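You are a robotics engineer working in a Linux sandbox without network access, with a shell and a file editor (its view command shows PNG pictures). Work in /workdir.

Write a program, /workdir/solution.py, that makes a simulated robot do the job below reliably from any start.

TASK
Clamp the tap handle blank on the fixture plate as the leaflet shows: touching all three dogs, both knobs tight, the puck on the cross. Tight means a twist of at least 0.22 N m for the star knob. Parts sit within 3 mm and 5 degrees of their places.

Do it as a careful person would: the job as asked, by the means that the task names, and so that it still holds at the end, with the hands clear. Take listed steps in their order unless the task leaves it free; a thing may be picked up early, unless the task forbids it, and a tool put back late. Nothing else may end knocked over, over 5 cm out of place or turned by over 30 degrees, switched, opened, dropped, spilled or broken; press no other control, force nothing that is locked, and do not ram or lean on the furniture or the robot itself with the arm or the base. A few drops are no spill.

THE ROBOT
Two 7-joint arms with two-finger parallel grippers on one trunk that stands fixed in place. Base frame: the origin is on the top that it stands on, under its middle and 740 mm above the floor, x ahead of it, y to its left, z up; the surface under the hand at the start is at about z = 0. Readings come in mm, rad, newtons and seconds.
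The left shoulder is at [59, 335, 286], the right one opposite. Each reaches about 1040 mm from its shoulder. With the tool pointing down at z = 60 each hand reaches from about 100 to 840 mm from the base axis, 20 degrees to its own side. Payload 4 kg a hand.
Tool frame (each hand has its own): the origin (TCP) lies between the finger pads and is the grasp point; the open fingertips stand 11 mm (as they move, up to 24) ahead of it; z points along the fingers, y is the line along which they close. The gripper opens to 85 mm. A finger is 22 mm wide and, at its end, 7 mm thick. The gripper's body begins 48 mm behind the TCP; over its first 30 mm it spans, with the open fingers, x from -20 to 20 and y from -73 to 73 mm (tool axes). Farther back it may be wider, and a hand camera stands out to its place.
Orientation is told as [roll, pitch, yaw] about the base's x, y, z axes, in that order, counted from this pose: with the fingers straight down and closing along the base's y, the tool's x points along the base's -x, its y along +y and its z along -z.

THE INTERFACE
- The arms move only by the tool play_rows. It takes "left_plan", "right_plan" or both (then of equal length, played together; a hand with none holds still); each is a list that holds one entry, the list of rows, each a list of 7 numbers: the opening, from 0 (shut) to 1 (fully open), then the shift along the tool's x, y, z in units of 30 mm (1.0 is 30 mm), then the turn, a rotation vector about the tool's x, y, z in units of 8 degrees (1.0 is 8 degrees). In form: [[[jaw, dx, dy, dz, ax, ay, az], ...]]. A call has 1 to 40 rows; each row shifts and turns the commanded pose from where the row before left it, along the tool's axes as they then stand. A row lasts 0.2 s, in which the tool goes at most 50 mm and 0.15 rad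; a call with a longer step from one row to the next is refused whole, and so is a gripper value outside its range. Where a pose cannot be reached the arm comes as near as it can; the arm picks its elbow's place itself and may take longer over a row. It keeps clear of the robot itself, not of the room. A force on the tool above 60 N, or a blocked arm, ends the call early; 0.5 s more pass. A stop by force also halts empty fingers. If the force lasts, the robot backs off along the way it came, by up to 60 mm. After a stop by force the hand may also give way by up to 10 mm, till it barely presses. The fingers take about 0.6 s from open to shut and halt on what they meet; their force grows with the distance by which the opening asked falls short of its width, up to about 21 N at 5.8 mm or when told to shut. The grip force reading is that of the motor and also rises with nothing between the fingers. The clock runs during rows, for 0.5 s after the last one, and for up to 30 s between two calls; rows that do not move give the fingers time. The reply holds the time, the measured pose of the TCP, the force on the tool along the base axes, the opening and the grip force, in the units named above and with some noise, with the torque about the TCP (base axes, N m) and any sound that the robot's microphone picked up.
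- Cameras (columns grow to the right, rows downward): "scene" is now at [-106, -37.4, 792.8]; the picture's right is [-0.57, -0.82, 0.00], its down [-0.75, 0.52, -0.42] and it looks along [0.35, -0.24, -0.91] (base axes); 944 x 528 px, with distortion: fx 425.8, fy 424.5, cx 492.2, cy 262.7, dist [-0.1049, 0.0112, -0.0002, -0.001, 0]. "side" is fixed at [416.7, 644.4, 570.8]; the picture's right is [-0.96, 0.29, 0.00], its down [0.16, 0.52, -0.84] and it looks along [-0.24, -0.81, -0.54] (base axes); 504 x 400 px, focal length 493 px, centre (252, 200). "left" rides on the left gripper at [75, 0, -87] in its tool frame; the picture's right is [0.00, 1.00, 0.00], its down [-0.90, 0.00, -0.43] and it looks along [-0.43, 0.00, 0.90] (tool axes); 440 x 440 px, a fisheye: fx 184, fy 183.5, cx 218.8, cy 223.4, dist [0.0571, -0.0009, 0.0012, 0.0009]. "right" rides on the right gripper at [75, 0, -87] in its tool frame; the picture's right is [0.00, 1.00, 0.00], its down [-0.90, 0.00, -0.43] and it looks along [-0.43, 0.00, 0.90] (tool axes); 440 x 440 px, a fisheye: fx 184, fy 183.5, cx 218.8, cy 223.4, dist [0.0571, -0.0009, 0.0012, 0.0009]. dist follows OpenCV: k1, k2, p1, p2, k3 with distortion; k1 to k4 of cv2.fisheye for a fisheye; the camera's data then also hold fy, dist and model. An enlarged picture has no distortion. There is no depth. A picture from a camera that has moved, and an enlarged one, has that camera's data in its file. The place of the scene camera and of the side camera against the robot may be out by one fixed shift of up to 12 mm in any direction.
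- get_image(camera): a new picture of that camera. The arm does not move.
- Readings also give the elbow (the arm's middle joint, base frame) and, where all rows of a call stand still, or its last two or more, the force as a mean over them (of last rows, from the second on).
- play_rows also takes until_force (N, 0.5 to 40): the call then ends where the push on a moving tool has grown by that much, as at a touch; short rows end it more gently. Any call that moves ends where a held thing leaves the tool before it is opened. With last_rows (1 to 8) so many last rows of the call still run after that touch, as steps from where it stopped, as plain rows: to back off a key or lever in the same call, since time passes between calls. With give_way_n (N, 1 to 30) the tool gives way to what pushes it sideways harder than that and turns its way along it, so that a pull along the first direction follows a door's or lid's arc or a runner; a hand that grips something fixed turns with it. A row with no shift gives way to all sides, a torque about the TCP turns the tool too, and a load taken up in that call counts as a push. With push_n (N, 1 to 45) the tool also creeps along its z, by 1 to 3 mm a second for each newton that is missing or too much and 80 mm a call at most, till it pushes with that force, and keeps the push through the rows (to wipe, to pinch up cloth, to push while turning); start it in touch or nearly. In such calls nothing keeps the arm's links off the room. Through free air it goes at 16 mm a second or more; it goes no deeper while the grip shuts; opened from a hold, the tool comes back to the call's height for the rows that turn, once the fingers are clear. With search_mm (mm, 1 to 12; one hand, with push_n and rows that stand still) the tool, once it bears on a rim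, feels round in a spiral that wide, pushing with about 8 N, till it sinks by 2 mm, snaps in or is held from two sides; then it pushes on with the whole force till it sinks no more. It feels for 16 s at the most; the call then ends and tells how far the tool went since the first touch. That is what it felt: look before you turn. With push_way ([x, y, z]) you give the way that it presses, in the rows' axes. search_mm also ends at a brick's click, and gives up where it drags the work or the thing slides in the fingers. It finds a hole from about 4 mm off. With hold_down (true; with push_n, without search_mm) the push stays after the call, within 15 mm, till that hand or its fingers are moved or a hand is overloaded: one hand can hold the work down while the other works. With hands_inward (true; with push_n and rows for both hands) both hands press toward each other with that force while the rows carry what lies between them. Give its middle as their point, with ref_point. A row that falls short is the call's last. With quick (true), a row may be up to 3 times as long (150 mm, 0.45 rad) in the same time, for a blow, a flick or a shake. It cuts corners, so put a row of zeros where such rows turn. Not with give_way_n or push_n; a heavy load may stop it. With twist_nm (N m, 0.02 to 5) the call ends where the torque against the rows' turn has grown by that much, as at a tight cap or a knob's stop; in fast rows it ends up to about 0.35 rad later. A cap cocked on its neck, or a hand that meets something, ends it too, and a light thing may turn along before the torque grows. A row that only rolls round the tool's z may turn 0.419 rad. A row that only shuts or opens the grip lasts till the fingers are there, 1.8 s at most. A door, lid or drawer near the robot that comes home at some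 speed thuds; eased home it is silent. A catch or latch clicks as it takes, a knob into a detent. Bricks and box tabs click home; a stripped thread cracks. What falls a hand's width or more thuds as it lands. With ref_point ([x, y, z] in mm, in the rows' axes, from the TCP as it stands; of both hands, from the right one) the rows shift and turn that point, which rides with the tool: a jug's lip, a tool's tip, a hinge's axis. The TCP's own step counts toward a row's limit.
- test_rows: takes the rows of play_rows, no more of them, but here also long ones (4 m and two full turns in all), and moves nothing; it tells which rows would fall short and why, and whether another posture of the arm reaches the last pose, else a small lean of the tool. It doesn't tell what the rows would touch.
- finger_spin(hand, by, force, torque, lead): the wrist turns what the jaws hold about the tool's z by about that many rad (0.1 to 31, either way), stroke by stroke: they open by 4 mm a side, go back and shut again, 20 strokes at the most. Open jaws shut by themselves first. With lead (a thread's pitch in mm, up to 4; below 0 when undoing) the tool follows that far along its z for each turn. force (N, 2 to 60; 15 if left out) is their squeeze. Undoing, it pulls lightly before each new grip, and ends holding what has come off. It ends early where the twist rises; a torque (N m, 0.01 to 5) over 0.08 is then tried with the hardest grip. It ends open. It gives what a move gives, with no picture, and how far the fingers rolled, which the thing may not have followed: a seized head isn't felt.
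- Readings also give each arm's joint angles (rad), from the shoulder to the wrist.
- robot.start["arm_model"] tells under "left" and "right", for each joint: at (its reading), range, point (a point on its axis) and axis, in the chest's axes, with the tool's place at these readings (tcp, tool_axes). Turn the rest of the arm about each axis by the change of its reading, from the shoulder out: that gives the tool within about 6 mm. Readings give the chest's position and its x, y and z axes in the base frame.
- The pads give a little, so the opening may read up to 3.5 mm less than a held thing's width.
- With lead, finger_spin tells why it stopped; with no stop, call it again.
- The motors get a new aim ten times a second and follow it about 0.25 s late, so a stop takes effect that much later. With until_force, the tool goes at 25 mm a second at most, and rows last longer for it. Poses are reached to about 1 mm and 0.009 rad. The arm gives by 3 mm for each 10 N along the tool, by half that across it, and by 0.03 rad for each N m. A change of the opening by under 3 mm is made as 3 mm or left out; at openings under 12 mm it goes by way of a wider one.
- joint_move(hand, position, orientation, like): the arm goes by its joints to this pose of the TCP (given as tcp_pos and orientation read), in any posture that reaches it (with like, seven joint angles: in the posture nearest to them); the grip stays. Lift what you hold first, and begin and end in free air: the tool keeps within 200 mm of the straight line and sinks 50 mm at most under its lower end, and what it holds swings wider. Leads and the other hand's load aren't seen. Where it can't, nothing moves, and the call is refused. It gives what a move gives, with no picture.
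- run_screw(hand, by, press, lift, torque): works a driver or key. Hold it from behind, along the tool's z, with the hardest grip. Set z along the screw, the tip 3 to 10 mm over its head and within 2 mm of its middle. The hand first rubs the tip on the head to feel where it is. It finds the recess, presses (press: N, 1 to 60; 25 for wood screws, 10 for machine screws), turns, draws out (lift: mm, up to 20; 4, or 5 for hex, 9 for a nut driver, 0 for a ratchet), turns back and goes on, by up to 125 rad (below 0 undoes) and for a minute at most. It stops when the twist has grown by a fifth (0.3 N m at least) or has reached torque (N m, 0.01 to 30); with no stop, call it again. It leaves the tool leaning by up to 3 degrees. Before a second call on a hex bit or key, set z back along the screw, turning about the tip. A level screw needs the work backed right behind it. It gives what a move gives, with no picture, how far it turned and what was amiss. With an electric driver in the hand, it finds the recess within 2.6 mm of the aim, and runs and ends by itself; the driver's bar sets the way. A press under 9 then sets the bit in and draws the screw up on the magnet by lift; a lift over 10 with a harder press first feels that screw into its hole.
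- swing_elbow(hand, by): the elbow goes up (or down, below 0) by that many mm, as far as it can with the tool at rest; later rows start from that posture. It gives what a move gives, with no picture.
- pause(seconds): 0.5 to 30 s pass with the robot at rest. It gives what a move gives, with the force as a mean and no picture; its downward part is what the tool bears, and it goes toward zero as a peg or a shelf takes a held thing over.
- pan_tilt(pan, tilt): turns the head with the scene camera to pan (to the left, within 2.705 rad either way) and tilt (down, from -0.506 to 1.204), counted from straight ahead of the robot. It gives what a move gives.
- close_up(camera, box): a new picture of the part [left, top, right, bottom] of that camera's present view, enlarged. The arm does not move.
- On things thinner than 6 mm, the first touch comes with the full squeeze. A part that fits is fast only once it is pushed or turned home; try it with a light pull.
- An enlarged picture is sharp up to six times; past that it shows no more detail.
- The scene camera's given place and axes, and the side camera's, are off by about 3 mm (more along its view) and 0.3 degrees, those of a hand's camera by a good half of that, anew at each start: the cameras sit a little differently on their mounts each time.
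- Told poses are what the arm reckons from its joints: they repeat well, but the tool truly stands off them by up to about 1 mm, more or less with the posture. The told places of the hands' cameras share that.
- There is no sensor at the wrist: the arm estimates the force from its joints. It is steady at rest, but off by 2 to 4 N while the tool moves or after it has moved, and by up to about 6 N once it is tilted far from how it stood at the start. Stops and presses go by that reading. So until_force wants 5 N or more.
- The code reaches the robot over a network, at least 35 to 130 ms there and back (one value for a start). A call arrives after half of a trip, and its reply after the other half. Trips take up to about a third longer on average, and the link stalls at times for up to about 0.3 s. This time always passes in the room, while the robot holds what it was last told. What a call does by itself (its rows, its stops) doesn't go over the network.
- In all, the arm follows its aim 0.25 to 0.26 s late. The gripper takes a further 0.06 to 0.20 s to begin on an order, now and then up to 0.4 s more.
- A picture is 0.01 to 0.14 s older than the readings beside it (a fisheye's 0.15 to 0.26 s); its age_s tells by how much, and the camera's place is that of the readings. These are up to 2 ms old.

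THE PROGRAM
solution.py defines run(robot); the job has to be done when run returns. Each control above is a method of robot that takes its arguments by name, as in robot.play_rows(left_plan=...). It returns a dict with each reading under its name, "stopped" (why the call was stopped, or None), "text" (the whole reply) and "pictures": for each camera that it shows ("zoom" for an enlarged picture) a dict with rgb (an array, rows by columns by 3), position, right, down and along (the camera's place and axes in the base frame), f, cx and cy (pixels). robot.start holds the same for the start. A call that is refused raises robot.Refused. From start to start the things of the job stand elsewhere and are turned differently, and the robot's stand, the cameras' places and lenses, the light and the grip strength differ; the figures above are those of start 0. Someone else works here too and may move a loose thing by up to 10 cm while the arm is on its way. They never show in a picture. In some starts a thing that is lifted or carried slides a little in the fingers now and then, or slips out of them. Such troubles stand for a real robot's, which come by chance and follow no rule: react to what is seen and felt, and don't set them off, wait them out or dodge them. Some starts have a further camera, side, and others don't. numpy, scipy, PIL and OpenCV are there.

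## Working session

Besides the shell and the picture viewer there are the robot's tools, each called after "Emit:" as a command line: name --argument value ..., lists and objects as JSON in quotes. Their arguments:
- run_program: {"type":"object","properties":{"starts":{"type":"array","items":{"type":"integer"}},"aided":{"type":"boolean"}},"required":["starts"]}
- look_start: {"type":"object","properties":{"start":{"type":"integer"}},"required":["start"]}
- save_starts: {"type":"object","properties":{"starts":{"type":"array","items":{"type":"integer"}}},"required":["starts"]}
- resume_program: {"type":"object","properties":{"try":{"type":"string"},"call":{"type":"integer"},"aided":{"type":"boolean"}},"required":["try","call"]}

Start 0 reads:
time_s: 0.0
left_tcp_pos: [489.8, 236.2, 255.7]
left_orientation: [0.002, 0.0, 0.003]
left_wrist_force: [0.0, 0.0, 0.0]
left_ft_torque: [0.0, 0.0, 0.0]
left_width: 85.1
left_finger_force: 0.1
left_joint angles: [-0.129, 0.405, -0.496, 1.574, 0.202, 1.215, 2.735]
left_elbow: [221.0, 357.1, 674.2]
right_tcp_pos: [434.6, -151.0, 296.5]
right_orientation: [0.0, 0.0, 0.0]
right_wrist_force: [0.0, 0.0, 0.0]
right_ft_torque: [0.0, 0.0, 0.0]
right_width: 85.1
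right_finger_force: 0.0
right_joint angles: [-0.037, 0.34, -0.665, 1.559, 0.215, 1.316, 2.487]
right_elbow: [196.9, -342.0, 684.0]
chest position: [0.1, 0.2, 285.8]
chest axes: [[1.0, 0.0004, 0.0], [-0.0004, 1.0, 0.0], [0.0, 0.0, 1.0]]
head pan, tilt: [-0.606, 1.136]
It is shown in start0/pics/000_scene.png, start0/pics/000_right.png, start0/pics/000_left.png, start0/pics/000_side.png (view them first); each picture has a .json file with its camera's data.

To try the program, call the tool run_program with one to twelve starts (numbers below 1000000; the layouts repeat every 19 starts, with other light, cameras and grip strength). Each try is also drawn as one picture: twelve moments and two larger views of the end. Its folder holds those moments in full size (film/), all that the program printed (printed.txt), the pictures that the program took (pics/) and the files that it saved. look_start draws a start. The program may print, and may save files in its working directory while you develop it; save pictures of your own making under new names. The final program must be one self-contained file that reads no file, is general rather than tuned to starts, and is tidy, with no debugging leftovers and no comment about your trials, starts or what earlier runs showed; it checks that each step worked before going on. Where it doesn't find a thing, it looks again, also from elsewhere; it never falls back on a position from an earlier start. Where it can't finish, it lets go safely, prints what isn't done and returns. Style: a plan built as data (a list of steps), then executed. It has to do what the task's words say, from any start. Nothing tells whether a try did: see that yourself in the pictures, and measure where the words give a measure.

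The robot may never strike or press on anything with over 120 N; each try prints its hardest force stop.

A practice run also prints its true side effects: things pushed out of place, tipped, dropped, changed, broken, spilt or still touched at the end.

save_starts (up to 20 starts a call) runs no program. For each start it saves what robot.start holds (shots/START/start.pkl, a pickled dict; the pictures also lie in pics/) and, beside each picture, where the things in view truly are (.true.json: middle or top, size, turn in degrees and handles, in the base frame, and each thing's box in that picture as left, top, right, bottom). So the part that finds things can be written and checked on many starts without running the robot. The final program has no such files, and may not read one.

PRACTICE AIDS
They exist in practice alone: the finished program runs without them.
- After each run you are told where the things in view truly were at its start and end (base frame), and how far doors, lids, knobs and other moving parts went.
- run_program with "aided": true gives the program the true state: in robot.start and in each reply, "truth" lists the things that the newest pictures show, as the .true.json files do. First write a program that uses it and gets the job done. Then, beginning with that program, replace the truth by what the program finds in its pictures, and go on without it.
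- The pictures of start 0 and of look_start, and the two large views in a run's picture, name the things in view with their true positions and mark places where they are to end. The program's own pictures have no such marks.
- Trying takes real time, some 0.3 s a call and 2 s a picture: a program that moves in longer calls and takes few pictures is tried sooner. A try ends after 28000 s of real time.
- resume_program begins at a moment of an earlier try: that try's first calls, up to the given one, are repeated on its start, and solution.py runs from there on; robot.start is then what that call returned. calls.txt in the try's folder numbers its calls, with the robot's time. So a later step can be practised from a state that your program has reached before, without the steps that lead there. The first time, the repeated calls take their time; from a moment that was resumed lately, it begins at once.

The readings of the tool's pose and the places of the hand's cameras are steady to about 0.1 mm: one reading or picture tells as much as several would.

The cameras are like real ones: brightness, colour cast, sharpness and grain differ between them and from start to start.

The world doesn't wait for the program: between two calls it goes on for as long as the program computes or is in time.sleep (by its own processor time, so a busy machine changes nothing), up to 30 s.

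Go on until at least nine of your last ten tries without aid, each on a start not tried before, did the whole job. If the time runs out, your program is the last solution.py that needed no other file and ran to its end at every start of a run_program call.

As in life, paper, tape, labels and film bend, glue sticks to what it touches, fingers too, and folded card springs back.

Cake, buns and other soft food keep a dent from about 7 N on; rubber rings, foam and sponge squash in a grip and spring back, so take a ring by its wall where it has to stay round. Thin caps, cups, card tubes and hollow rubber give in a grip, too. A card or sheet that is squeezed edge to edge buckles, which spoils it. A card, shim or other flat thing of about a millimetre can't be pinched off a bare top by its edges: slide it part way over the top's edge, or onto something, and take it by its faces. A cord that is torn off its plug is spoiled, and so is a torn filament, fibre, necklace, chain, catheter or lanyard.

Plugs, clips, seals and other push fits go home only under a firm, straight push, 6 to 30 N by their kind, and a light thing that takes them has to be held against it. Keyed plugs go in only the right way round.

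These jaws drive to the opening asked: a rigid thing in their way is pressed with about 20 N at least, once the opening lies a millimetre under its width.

```bash
cd /workdir; ls -laR . | head -100; cat start0/pics/*.json
```

```text
.:
total 16
drwxr-xr-x  4 agent agent 4096 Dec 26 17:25 .
drwxr-xr-x 22 root  root  4096 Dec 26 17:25 ..
drwxr-xr-x  2 agent agent 4096 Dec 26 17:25 pics
drwxr-xr-x  3 agent agent 4096 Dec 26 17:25 start0

./pics:
total 8
drwxr-xr-x 2 agent agent 4096 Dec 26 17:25 .
drwxr-xr-x 4 agent agent 4096 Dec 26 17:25 ..

./start0:
total 12
drwxr-xr-x 3 agent agent 4096 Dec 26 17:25 .
drwxr-xr-x 4 agent agent 4096 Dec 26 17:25 ..
drwxr-xr-x 2 agent agent 4096 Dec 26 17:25 pics

./start0/pics:
total 1492
drwxr-xr-x 2 agent agent   4096 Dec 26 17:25 .
drwxr-xr-x 3 agent agent   4096 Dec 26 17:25 ..
-rw-r--r-- 1 agent agent    268 Jan  1  1970 000_left.json
-rw-r--r-- 1 agent agent 241603 Jan  1  1970 000_left.png
-rw-r--r-- 1 agent agent    270 Jan  1  1970 000_right.json
-rw-r--r-- 1 agent agent 306338 Jan  1  1970 000_right.png
-rw-r--r-- 1 agent agent    273 Jan  1  1970 000_scene.json
-rw-r--r-- 1 agent agent 609391 Jan  1  1970 000_scene.png
-rw-r--r-- 1 agent agent    194 Jan  1  1970 000_side.json
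-rw-r--r-- 1 agent agent 342126 Jan  1  1970 000_side.png
{"position": [414.4, 235.2, 343.5], "right": [-0.0022, 1.0, 0.0012], "down": [0.9026, 0.0015, 0.4305], "along": [0.4305, 0.0021, -0.9026], "f": 184.0, "cx": 218.8, "cy": 223.4, "fy": 183.5, "dist": [0.0571, -0.0009, 0.0012, 0.0009], "model": "fisheye", "age_s": 0.197}{"position": [359.1, -151.4, 383.7], "right": [0.0012, 1.0, 0.0004], "down": [0.9027, -0.0013, 0.4303], "along": [0.4303, -0.0001, -0.9027], "f": 184.0, "cx": 218.8, "cy": 223.4, "fy": 183.5, "dist": [0.0571, -0.0009, 0.0012, 0.0009], "model": "fisheye", "age_s": 0.236}{"position": [-106.0, -37.4, 792.8], "right": [-0.5687, -0.8225, 0.0], "down": [-0.746, 0.5158, -0.4212], "along": [0.3464, -0.2395, -0.907], "f": 425.8, "cx": 492.2, "cy": 262.7, "fy": 424.5, "dist": [-0.1049, 0.0112, -0.0002, -0.001, 0], "model": "radial", "age_s": 0.03}{"position": [416.7, 644.4, 570.8], "right": [-0.9578, 0.2874, 0.0], "down": [0.1555, 0.5182, -0.841], "along": [-0.2417, -0.8055, -0.5411], "f": 493.2, "cx": 252.0, "cy": 200.0, "age_s": 0.048}
```

View /workdir/start0/pics/000_scene.png

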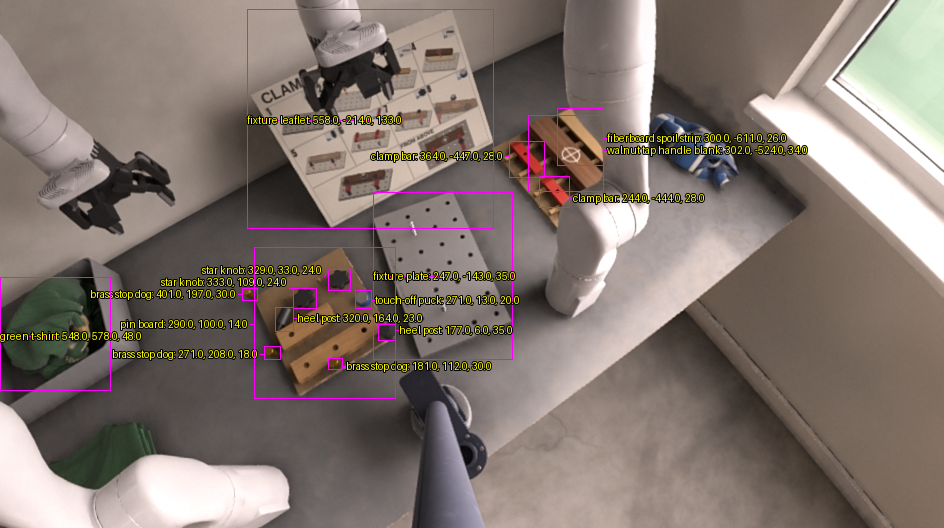

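View /workdir/start0/pics/000_right.png

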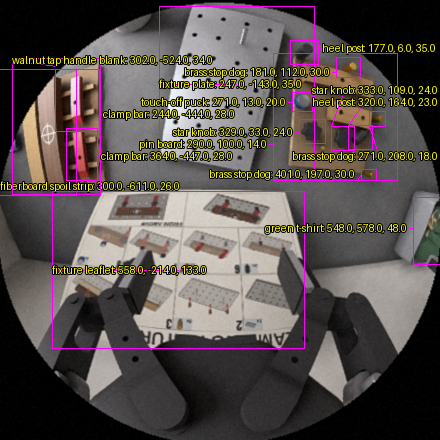

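View /workdir/start0/pics/000_left.png

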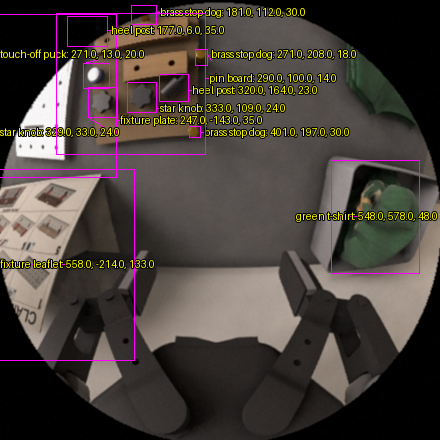

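View /workdir/start0/pics/000_side.png

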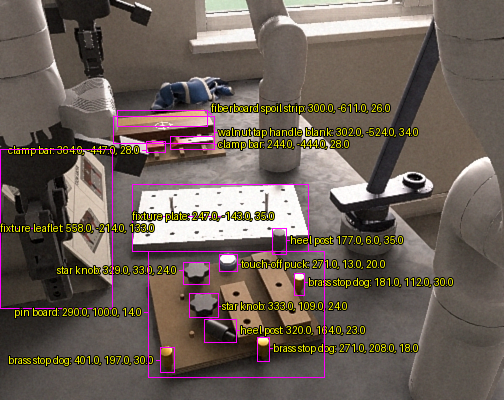

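Emit:
save_starts --starts '[0,1,2,3,4,5,6,7,8,9,10,11,12,13,14,15,16,17,18]'

```text
shots/0: start.pkl, pics/000_scene.true.json, pics/000_right.true.json, pics/000_left.true.json, pics/000_side.true.json
shots/1: start.pkl, pics/000_scene.true.json, pics/000_right.true.json, pics/000_left.true.json, pics/000_side.true.json
shots/2: start.pkl, pics/000_scene.true.json, pics/000_right.true.json, pics/000_left.true.json, pics/000_side.true.json
shots/3: start.pkl, pics/000_scene.true.json, pics/000_right.true.json, pics/000_left.true.json, pics/000_side.true.json
shots/4: start.pkl, pics/000_scene.true.json, pics/000_right.true.json, pics/000_left.true.json, pics/000_side.true.json
shots/5: start.pkl, pics/000_scene.true.json, pics/000_right.true.json, pics/000_left.true.json, pics/000_side.true.json
shots/6: start.pkl, pics/000_scene.true.json, pics/000_right.true.json, pics/000_left.true.json, pics/000_side.true.json
shots/7: start.pkl, pics/000_scene.true.json, pics/000_right.true.json, pics/000_left.true.json, pics/000_side.true.json
shots/8: start.pkl, pics/000_scene.true.json, pics/000_right.true.json, pics/000_left.true.json, pics/000_side.true.json
shots/9: start.pkl, pics/000_scene.true.json, pics/000_right.true.json, pics/000_left.true.json, pics/000_side.true.json
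shots/10: start.pkl, pics/000_scene.true.json, pics/000_right.true.json, pics/000_left.true.json, pics/000_side.true.json
shots/11: start.pkl, pics/000_scene.true.json, pics/000_right.true.json, pics/000_left.true.json, pics/000_side.true.json
shots/12: start.pkl, pics/000_scene.true.json, pics/000_right.true.json, pics/000_left.true.json, pics/000_side.true.json
shots/13: start.pkl, pics/000_scene.true.json, pics/000_right.true.json, pics/000_left.true.json, pics/000_side.true.json
shots/14: start.pkl, pics/000_scene.true.json, pics/000_right.true.json, pics/000_left.true.json, pics/000_side.true.json
shots/15: start.pkl, pics/000_scene.true.json, pics/000_right.true.json, pics/000_left.true.json, pics/000_side.true.json
shots/16: start.pkl, pics/000_scene.true.json, pics/000_right.true.json, pics/000_left.true.json, pics/000_side.true.json
shots/17: start.pkl, pics/000_scene.true.json, pics/000_right.true.json, pics/000_left.true.json, pics/000_side.true.json
shots/18: start.pkl, pics/000_scene.true.json, pics/000_right.true.json, pics/000_left.true.json, pics/000_side.true.json
```

```bash
cd /workdir; nproc; free -g; python3 -c "import cv2, scipy, numpy, PIL, sys; print(cv2.__version__, scipy.__version__, numpy.__version__, PIL.__version__, sys.version)"; pip list 2>/dev/null | head -60
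```

```text
2
               total        used        free      shared  buff/cache   available
Mem:               3           0           3           0           0           3
Swap:              0           0           0
4.12.0 1.16.1 2.3.5 12.3.0 3.13.15 (main, Aug  5 2026, 12:25:43) [GCC 15.3.0]
```

```bash
cd /workdir; ls shots/0 shots/0/pics; cat shots/0/pics/000_scene.true.json; echo; python3 -c "
import pickle
s=pickle.load(open('shots/0/start.pkl','rb'))
for k,v in s.items():
    if k=='pictures':
        for c,p in v.items(): print(c,{a:(b if a!='rgb' else b.shape) for a,b in p.items()})
    else: print(k,':',v)
"
```

```text
shots/0:
pics
start.pkl

shots/0/pics:
000_left.json
000_left.png
000_left.true.json
000_right.json
000_right.png
000_right.true.json
000_scene.json
000_scene.png
000_scene.true.json
000_side.json
000_side.png
000_side.true.json
{"time_s": 0.0, "things": [{"name": "fixture plate", "centre": [247.0, -143.0, 35.0], "size": [320.0, 180.0, 70.0], "yaw": 168.0, "tilt": 0, "foot_top_z": [0.0, 70.0], "box": [373, 192, 512, 359]}, {"name": "brass stop dog", "centre": [181.0, 112.0, 30.0], "size": [16.0, 16.0, 36.0], "yaw": 21.0, "tilt": 0, "foot_top_z": [12.0, 48.0], "box": [328, 358, 342, 369]}, {"name": "brass stop dog", "centre": [401.0, 197.0, 30.0], "size": [16.0, 16.0, 36.0], "yaw": 150.0, "tilt": 0, "foot_top_z": [12.0, 48.0], "box": [242, 288, 257, 300]}, {"name": "brass stop dog", "centre": [271.0, 208.0, 18.0], "size": [16.0, 16.0, 36.0], "yaw": -171.0, "tilt": 0, "foot_top_z": [0.0, 36.0], "box": [264, 346, 280, 359]}, {"name": "fiberboard spoil strip", "centre": [300.0, -611.0, 26.0], "size": [250.0, 55.0, 8.0], "yaw": -1.0, "tilt": 0, "foot_top_z": [22.0, 30.0], "box": [557, 108, 603, 165]}, {"name": "walnut tap handle blank", "centre":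 [302.0, -524.0, 34.0], "size": [250.0, 55.0, 24.0], "yaw": -1.0, "tilt": 0, "foot_top_z": [22.0, 46.0], "box": [528, 115, 603, 191]}, {"name": "touch-off puck", "centre": [271.0, 13.0, 20.0], "size": [30.0, 30.0, 16.0], "yaw": -90.0, "tilt": 0, "foot_top_z": [12.0, 28.0], "box": [355, 290, 371, 308]}, {"name": "heel post", "centre": [177.0, 6.0, 35.0], "size": [22.0, 22.0, 46.0], "yaw": -9.0, "tilt": 0, "foot_top_z": [12.0, 58.0], "box": [378, 324, 395, 340]}, {"name": "clamp bar", "centre": [244.0, -444.0, 28.0], "size": [24.0, 103.0, 12.0], "yaw": -91.0, "tilt": 0, "foot_top_z": [22.0, 34.0], "box": [539, 176, 569, 207]}, {"name": "heel post", "centre": [320.0, 164.0, 23.0], "size": [22.0, 22.0, 46.0], "yaw": 40.0, "tilt": 90, "foot_top_z": [10.0, 36.0], "box": [275, 307, 293, 331]}, {"name": "clamp bar", "centre": [364.0, -447.0, 28.0], "size": [24.0, 103.0, 12.0], "yaw": -91.0, "tilt": 0, "foot_top_z": [22.0, 34.0], "box": [509, 141, 544, 177]}, {"name": "star knob", "centre": [333.0, 109.0, 24.0], "size": [42.0, 38.0, 23.0], "yaw": -9.0, "tilt": 0, "foot_top_z": [12.0, 35.0], "box": [293, 288, 316, 308]}, {"name": "star knob", "centre": [329.0, 33.0, 24.0], "size": [42.0, 38.0, 23.0], "yaw": -134.0, "tilt": 0, "foot_top_z": [12.0, 35.0], "box": [328, 269, 350, 290]}, {"name": "fixture leaflet", "centre": [558.0, -214.0, 133.0], "size": [420.0, 193.0, 265.0], "yaw": -91.0, "tilt": 0, "foot_top_z": [0.0, 265.0], "box": [247, 9, 493, 228]}, {"name": "pin board", "centre": [290.0, 100.0, 14.0], "size": [200.0, 230.0, 28.0], "yaw": -90.0, "tilt": 0, "foot_top_z": [0.0, 28.0], "box": [254, 247, 395, 398]}, {"name": "green t-shirt", "centre": [548.0, 578.0, 48.0], "corners": [[463.0, 679.0, 6.0], [484.0, 502.0, 65.0], [638.0, 507.0, 7.0], [612.0, 725.0, 11.0]], "top_z": 148.0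, "own_corners": [[642.0, 586.0, 7.0], [537.0, 559.0, 6.0], [628.0, 707.0, 16.0], [617.0, 518.0, 5.0]], "lies_open": 0.12, "neck": [437.0, 610.0, 9.0], "box": [0, 277, 110, 390]}]}
stopped : None
text : time_s: 0.0
left_tcp_pos: [489.8, 236.2, 255.7]
left_orientation: [0.002, 0.0, 0.003]
left_wrist_force: [0.0, 0.0, 0.0]
left_ft_torque: [0.0, 0.0, 0.0]
left_width: 85.1
left_finger_force: 0.1
left_joint angles: [-0.129, 0.405, -0.496, 1.574, 0.202, 1.215, 2.735]
left_elbow: [221.0, 357.1, 674.2]
right_tcp_pos: [434.6, -151.0, 296.5]
right_orientation: [0.0, 0.0, 0.0]
right_wrist_force: [0.0, 0.0, 0.0]
right_ft_torque: [0.0, 0.0, 0.0]
right_width: 85.1
right_finger_force: 0.0
right_joint angles: [-0.037, 0.34, -0.665, 1.559, 0.215, 1.316, 2.487]
right_elbow: [196.9, -342.0, 684.0]
chest position: [0.1, 0.2, 285.8]
chest axes: [[1.0, 0.0004, 0.0], [-0.0004, 1.0, 0.0], [0.0, 0.0, 1.0]]
head pan, tilt: [-0.606, 1.136]
time_s : 0.0
left_tcp_pos : [489.8, 236.2, 255.7]
left_orientation : [0.002, 0.0, 0.003]
left_wrist_force : [0.0, 0.0, 0.0]
left_ft_torque : [0.0, 0.0, 0.0]
left_width : 85.1
left_finger_force : 0.1
left_joint angles : [-0.129, 0.405, -0.496, 1.574, 0.202, 1.215, 2.735]
left_elbow : [221.0, 357.1, 674.2]
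right_tcp_pos : [434.6, -151.0, 296.5]
right_orientation : [0.0, 0.0, 0.0]
right_wrist_force : [0.0, 0.0, 0.0]
right_ft_torque : [0.0, 0.0, 0.0]
right_width : 85.1
right_finger_force : 0.0
right_joint angles : [-0.037, 0.34, -0.665, 1.559, 0.215, 1.316, 2.487]
right_elbow : [196.9, -342.0, 684.0]
chest position : [0.1, 0.2, 285.8]
chest axes : [[1.0, 0.0004, 0.0], [-0.0004, 1.0, 0.0], [0.0, 0.0, 1.0]]
head pan, tilt : [-0.606, 1.136]
scene {'position': array([-106. ,  -37.4,  792.8]), 'right': array([-0.5687, -0.8225,  0.    ]), 'down': array([-0.746 ,  0.5158, -0.4212]), 'along': array([ 0.3464, -0.2395, -0.907 ]), 'f': 425.8, 'cx': 492.2, 'cy': 262.7, 'fy': 424.5, 'dist': array([-0.1049,  0.0112, -0.0002, -0.001 ,  0.    ]), 'model': 'radial', 'age_s': 0.03, 'rgb': (528, 944, 3)}
right {'position': array([ 359.1, -151.4,  383.7]), 'right': array([1.2e-03, 1.0e+00, 4.0e-04]), 'down': array([ 0.9027, -0.0013,  0.4303]), 'along': array([ 4.303e-01, -1.000e-04, -9.027e-01]), 'f': 184.0, 'cx': 218.8, 'cy': 223.4, 'fy': 183.5, 'dist': array([ 0.0571, -0.0009,  0.0012,  0.0009]), 'model': 'fisheye', 'age_s': 0.236, 'rgb': (440, 440, 3)}
left {'position': array([414.4, 235.2, 343.5]), 'right': array([-0.0022,  1.    ,  0.0012]), 'down': array([0.9026, 0.0015, 0.4305]), 'along': array([ 0.4305,  0.0021, -0.9026]), 'f': 184.0, 'cx': 218.8, 'cy': 223.4, 'fy': 183.5, 'dist': array([ 0.0571, -0.0009,  0.0012,  0.0009]), 'model': 'fisheye', 'age_s': 0.197, 'rgb': (440, 440, 3)}
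side {'position': array([416.7, 644.4, 570.8]), 'right': array([-0.9578,  0.2874,  0.    ]), 'down': array([ 0.1555,  0.5182, -0.841 ]), 'along': array([-0.2417, -0.8055, -0.5411]), 'f': 493.2, 'cx': 252.0, 'cy': 200.0, 'age_s': 0.048, 'rgb': (400, 504, 3)}
arm_model : {'left': {'at': [-0.12915, 0.40457, -0.49515, 1.57359, 0.20263, 1.2144, 2.73476], 'range': [[-3.05433, 3.05433], [-2.19911, 2.19911], [-3.05433, 3.05433], [0.03491, 2.53073], [-3.05433, 3.05433], [-2.04204, 2.04204], [-3.05433, 3.05433]], 'point': [[60.0, 330.0, -128.3], [59.3, 335.3, 0.0], [140.6, 352.3, 193.4], [220.7, 357.1, 388.0], [398.4, 274.6, 316.5], [489.6, 235.6, 279.5], [489.7, 235.6, 112.1]], 'axis': [[0.0, 0.0, -1.0], [-0.1288, 0.9917, 0.0], [0.3903, 0.0507, 0.9193], [0.3199, 0.9288, -0.187], [0.8622, -0.3672, -0.3489], [0.3923, 0.9198, 0.0015], [0.0007, 0.0014, -1.0]], 'slides': [False, False, False, False, False, False, False], 'tcp': [489.8, 235.8, -30.0], 'tool_axes': [[-1.0, -0.0036, -0.0007], [-0.0036, 1.0, 0.0014], [0.0007, 0.0014, -1.0]]}, 'right': {'at': [-0.037, 0.34034, -0.6648, 1.5584, 0.21433, 1.31598, 2.48797], 'range': [[-3.05433, 3.05433], [-2.19911, 2.19911], [-3.05433, 3.05433], [0.03491, 2.53073], [-3.05433, 3.05433], [-2.04204, 2.04204], [-3.05433, 3.05433]], 'point': [[60.0, -330.0, -128.3], [59.8, -335.4, 0.0], [129.7, -344.3, 198.3], [196.4, -341.8, 398.0], [353.0, -213.9, 346.9], [434.3, -151.4, 320.3], [434.3, -151.2, 152.9]], 'axis': [[0.0, 0.0, 1.0], [0.0371, 0.9993, 0.0], [-0.3336, 0.0124, -0.9426], [-0.5519, 0.8081, 0.2059], [-0.7683, -0.5887, 0.2511], [-0.6082, 0.7938, 0.0001], [-0.0007, -0.0006, 1.0]], 'slides': [False, False, False, False, False, False, False], 'tcp': [434.4, -151.1, 10.8], 'tool_axes': [[-1.0, -0.0001, -0.0007], [-0.0001, 1.0, 0.0006], [0.0007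, 0.0006, -1.0]]}}
```

```bash
cd /workdir; python3 -c "
from PIL import Image
ims=[Image.open(f'shots/{i}/pics/000_scene.png') for i in range(19)]
for g in range(0,19,4):
    W=Image.new('RGB',(944*2,528*2))
    for k,im in enumerate(ims[g:g+4]): W.paste(im,((k%2)*944,(k//2)*528))
    W.save(f'pics/m{g}.png')
"; ls shots/*/pics | grep side.png | wc -l
```

```text
19
```

View /workdir/pics/m0.png

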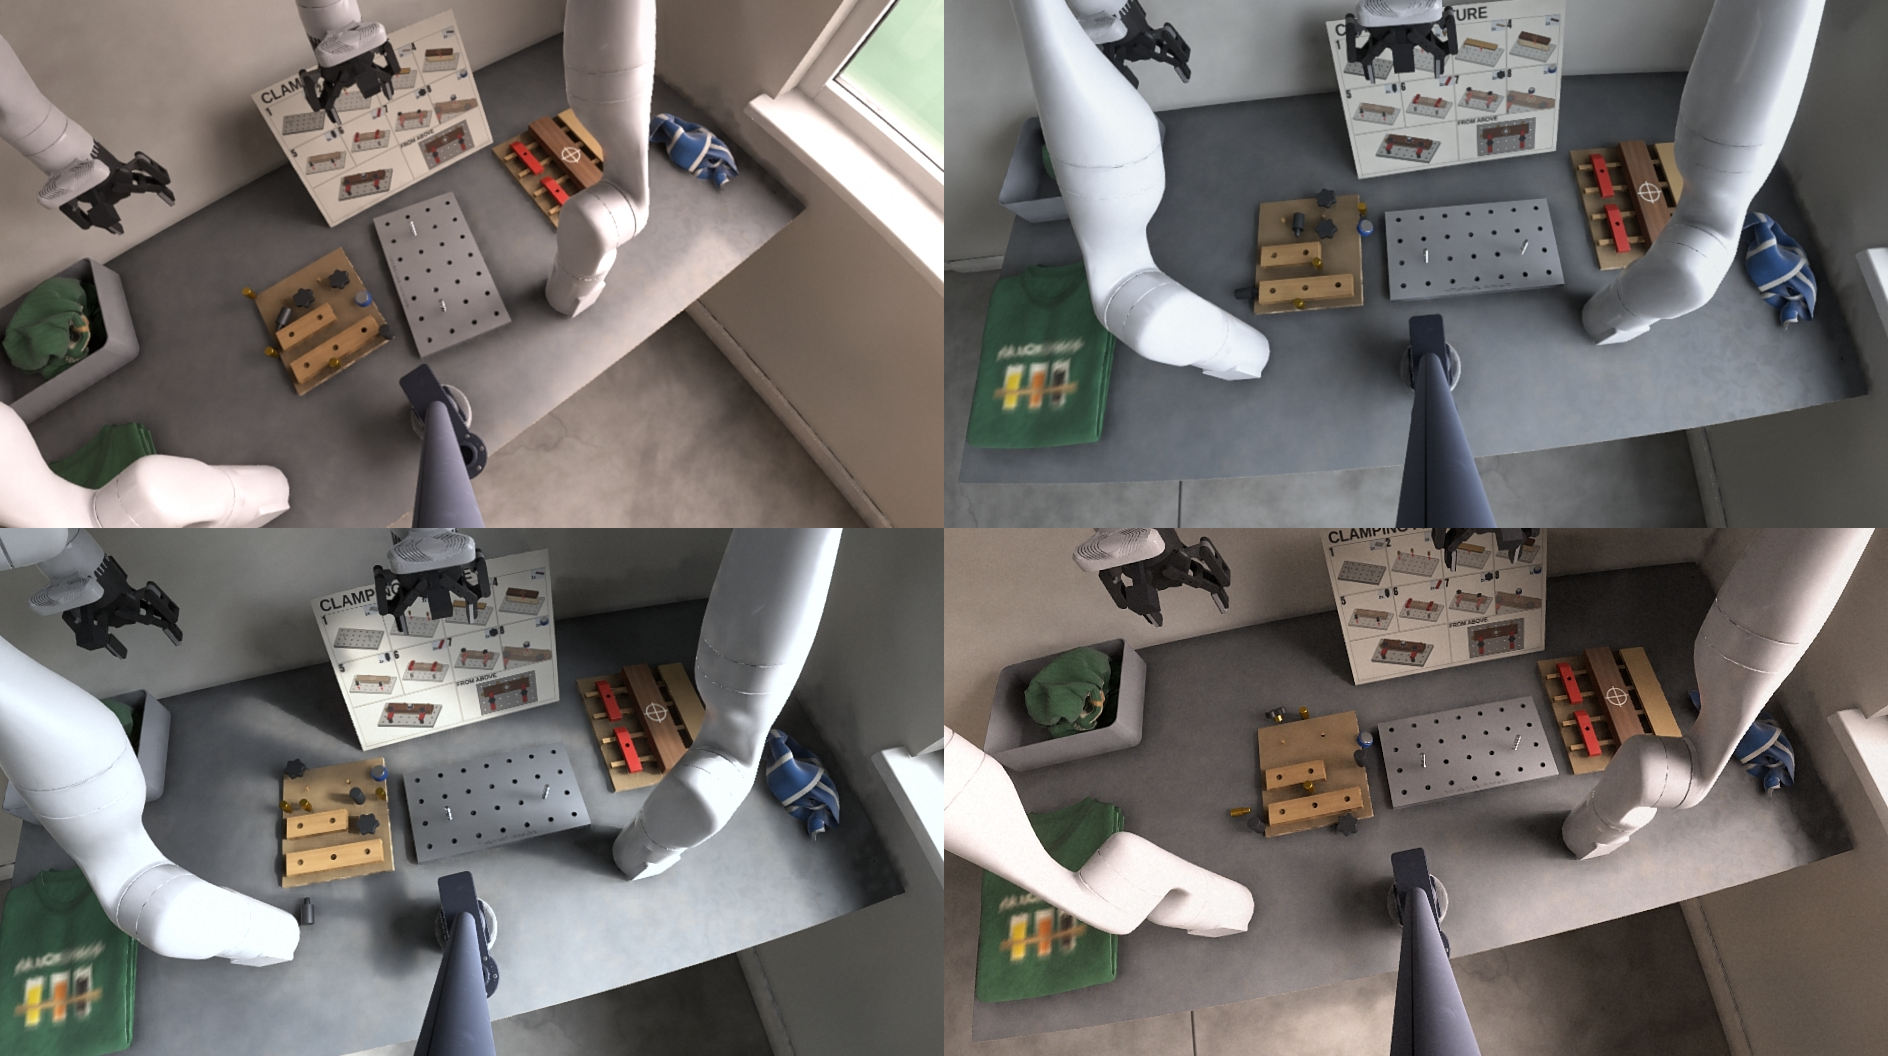

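View /workdir/pics/m4.png

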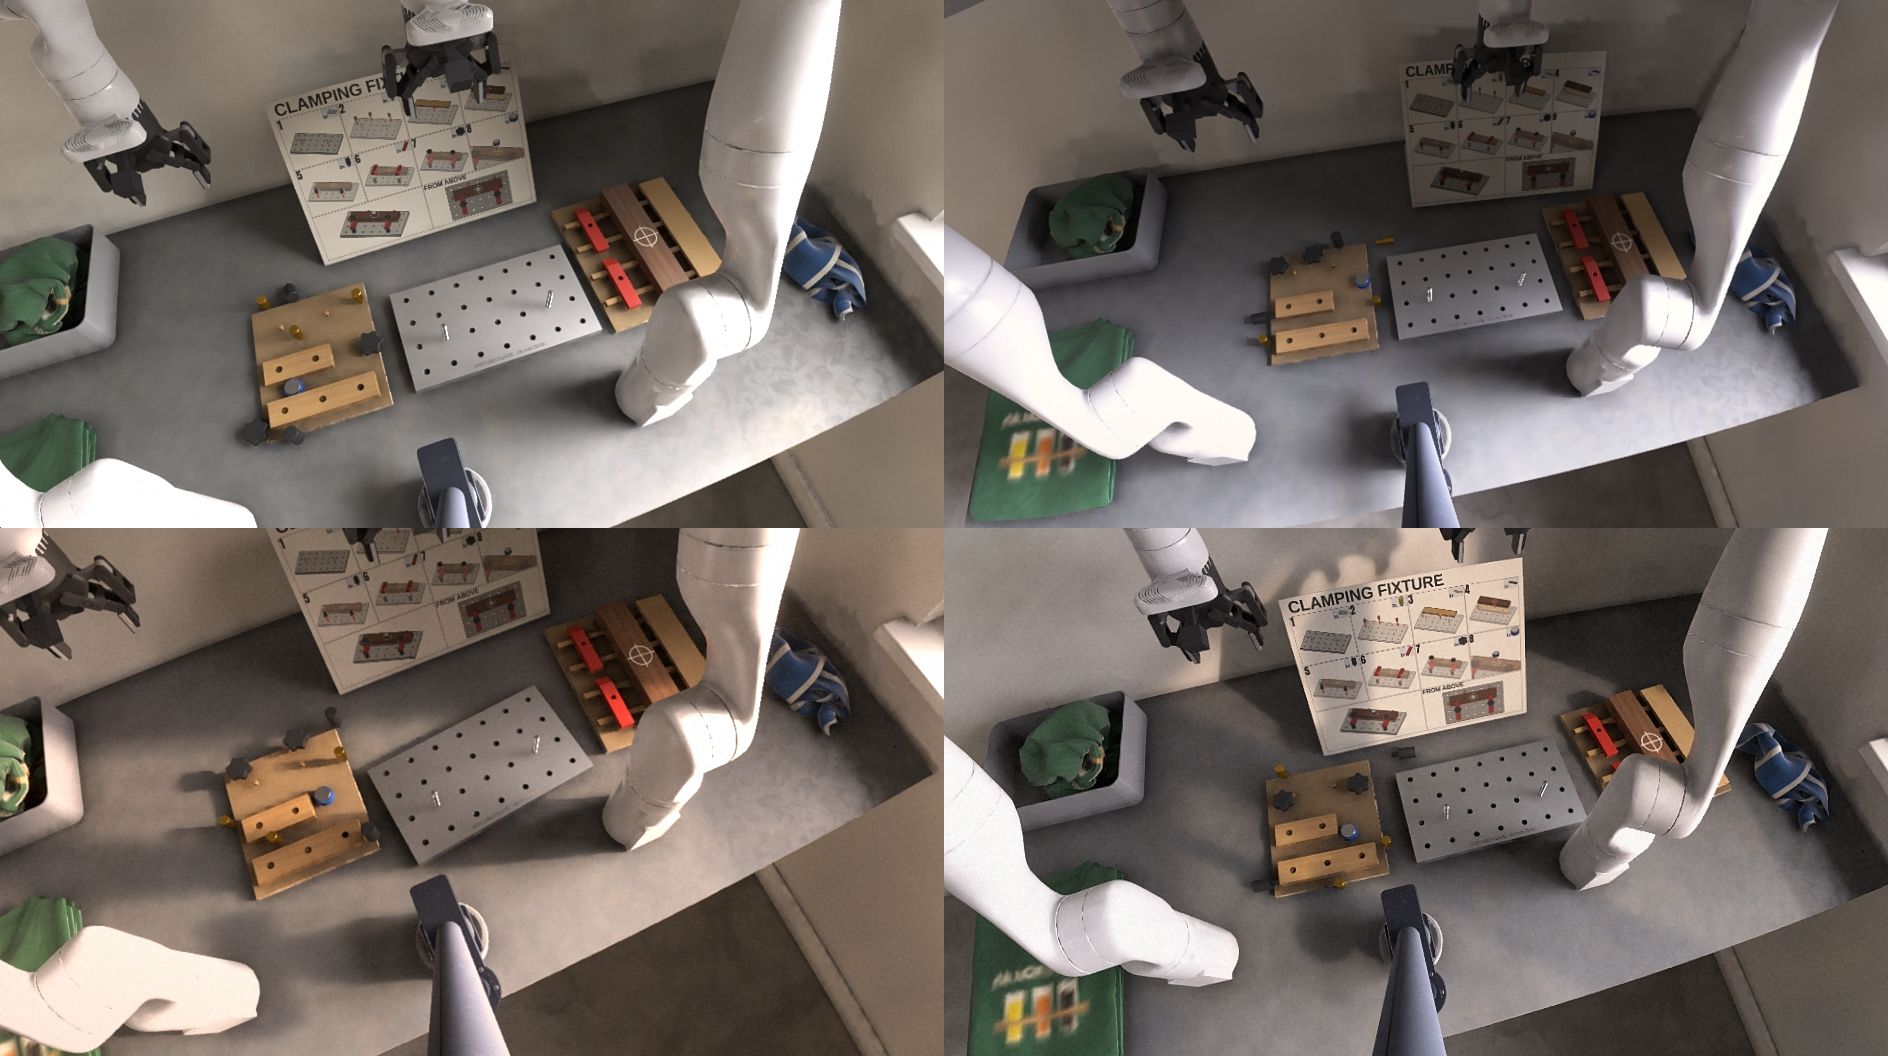

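```bash
cd /workdir; cat > solution.py <<'E'
import numpy as np
def run(robot):
    r=robot.close_up(camera="scene", box=[245,5,500,230])
    print(r['text'])
    r=robot.close_up(camera="scene", box=[330,110,490,225])
    r=robot.close_up(camera="right", box=[50,180,310,350])
    r=robot.close_up(camera="scene", box=[235,240,405,400])
    r=robot.close_up(camera="scene", box=[360,185,520,365])
    r=robot.close_up(camera="scene", box=[480,100,620,230])
    print({k:v for k,v in r['pictures']['zoom'].items() if k!='rgb'}, r['pictures']['zoom']['rgb'].shape)
E
```

```text
(no output)
```

Emit:
run_program --starts '[0]' --aided true

```text
start 0: the program ran to its end; ended at 1 s after 6 calls; force stops 0; side effects: none; picture: runs/002_start0/film.png
truly, at the start (base frame, mm): fixture plate middle [247.0, -143.0, 35.0], turned 168.0 degrees; brass stop dog middle [181.0, 112.0, 30.0], turned 21.0 degrees; brass stop dog middle [401.0, 197.0, 30.0], turned 150.0 degrees; brass stop dog middle [271.0, 208.0, 18.0], turned -171.0 degrees; fiberboard spoil strip middle [300.0, -611.0, 26.0], turned -1.0 degrees; walnut tap handle blank middle [302.0, -524.0, 34.0], turned -1.0 degrees; touch-off puck middle [271.0, 13.0, 20.0], turned -90.0 degrees; heel post middle [177.0, 6.0, 35.0], turned -9.0 degrees; clamp bar middle [244.0, -444.0, 28.0], turned -91.0 degrees; heel post middle [320.0, 164.0, 23.0], turned 40.0 degrees; clamp bar middle [364.0, -447.0, 28.0], turned -91.0 degrees; star knob middle [333.0, 109.0, 24.0], turned -9.0 degrees; star knob middle [329.0, 33.0, 24.0], turned -134.0 degrees; fixture leaflet middle [558.0, -214.0, 133.0], turned -91.0 degrees; pin board middle [290.0, 100.0, 14.0], turned -90.0 degrees; green t-shirt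 middle [548.0, 578.0, 48.0], its own corners (two of the hem, then the upper outer ends) [[642.0, 586.0, 7.0], [537.0, 559.0, 6.0], [628.0, 707.0, 16.0], [617.0, 518.0, 5.0]], the middle of its top edge [437.0, 610.0, 9.0], 12% lying open
truly, at the end (base frame, mm): fixture plate middle [247.0, -143.0, 35.0], turned 168.0 degrees; brass stop dog middle [181.0, 112.0, 30.0], turned 21.0 degrees; brass stop dog middle [401.0, 197.0, 30.0], turned 150.0 degrees; brass stop dog middle [271.0, 208.0, 18.0], turned -171.0 degrees; fiberboard spoil strip middle [300.0, -611.0, 26.0], turned -1.0 degrees; walnut tap handle blank middle [302.0, -524.0, 34.0], turned -1.0 degrees; touch-off puck middle [271.0, 13.0, 20.0], turned -90.0 degrees; heel post middle [177.0, 6.0, 35.0], turned -9.0 degrees; clamp bar middle [244.0, -444.0, 28.0], turned -91.0 degrees; heel post middle [320.0, 164.0, 23.0], turned 40.0 degrees; clamp bar middle [364.0, -447.0, 28.0], turned -91.0 degrees; star knob middle [333.0, 109.0, 24.0], turned -9.0 degrees; star knob middle [329.0, 33.0, 24.0], turned -134.0 degrees; fixture leaflet middle [558.0, -214.0, 133.0], turned -91.0 degrees; pin board middle [290.0, 100.0, 14.0], turned -90.0 degrees; green t-shirt middle [548.0, 578.0, 48.0], its own corners (two of the hem, then the upper outer ends) [[642.0, 586.0, 7.0], [537.0, 559.0, 6.0], [628.0, 707.0, 16.0], [617.0, 518.0, 5.0]], the middle of its top edge [437.0, 610.0, 9.0], 12% lying open
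2.11 times; it has an f, cx and cy of its own
{'position': array([-106. ,  -37.4,  792.8]), 'right': array([-0.569 , -0.8223,  0.    ]), 'down': array([-0.7458,  0.5161, -0.4212]), 'along': array([ 0.3464, -0.2397, -0.907 ]), 'f': 1652.6, 'cx': 240.9, 'cy': 650.2, 'age_s': 0.022} (523, 944, 3)
```

```bash
cd /workdir; ls -R runs/002_start0 | head -40; cat runs/002_start0/calls.txt
```

```text
runs/002_start0:
calls.txt
film
film.png
pics
printed.txt
solution.py

runs/002_start0/film:
00_0s.png
01_0s.png
02_0s.png
03_0s.png
04_0s.png
05_0s.png
06_1s.png
07_1s.png
08_1s.png
09_1s.png
10_1s.png
11_1s.png

runs/002_start0/pics:
000_left.json
000_left.png
000_right.json
000_right.png
000_scene.json
000_scene.png
000_side.json
000_side.png
001_zoom.json
001_zoom.png
002_zoom.json
002_zoom.png
003_zoom.json
003_zoom.png
004_zoom.json
004_zoom.png
005_zoom.json
1 0.1 s close_up
2 0.2 s close_up
3 0.3 s close_up
4 0.4 s close_up
5 0.5 s close_up
6 0.7 s close_up
```

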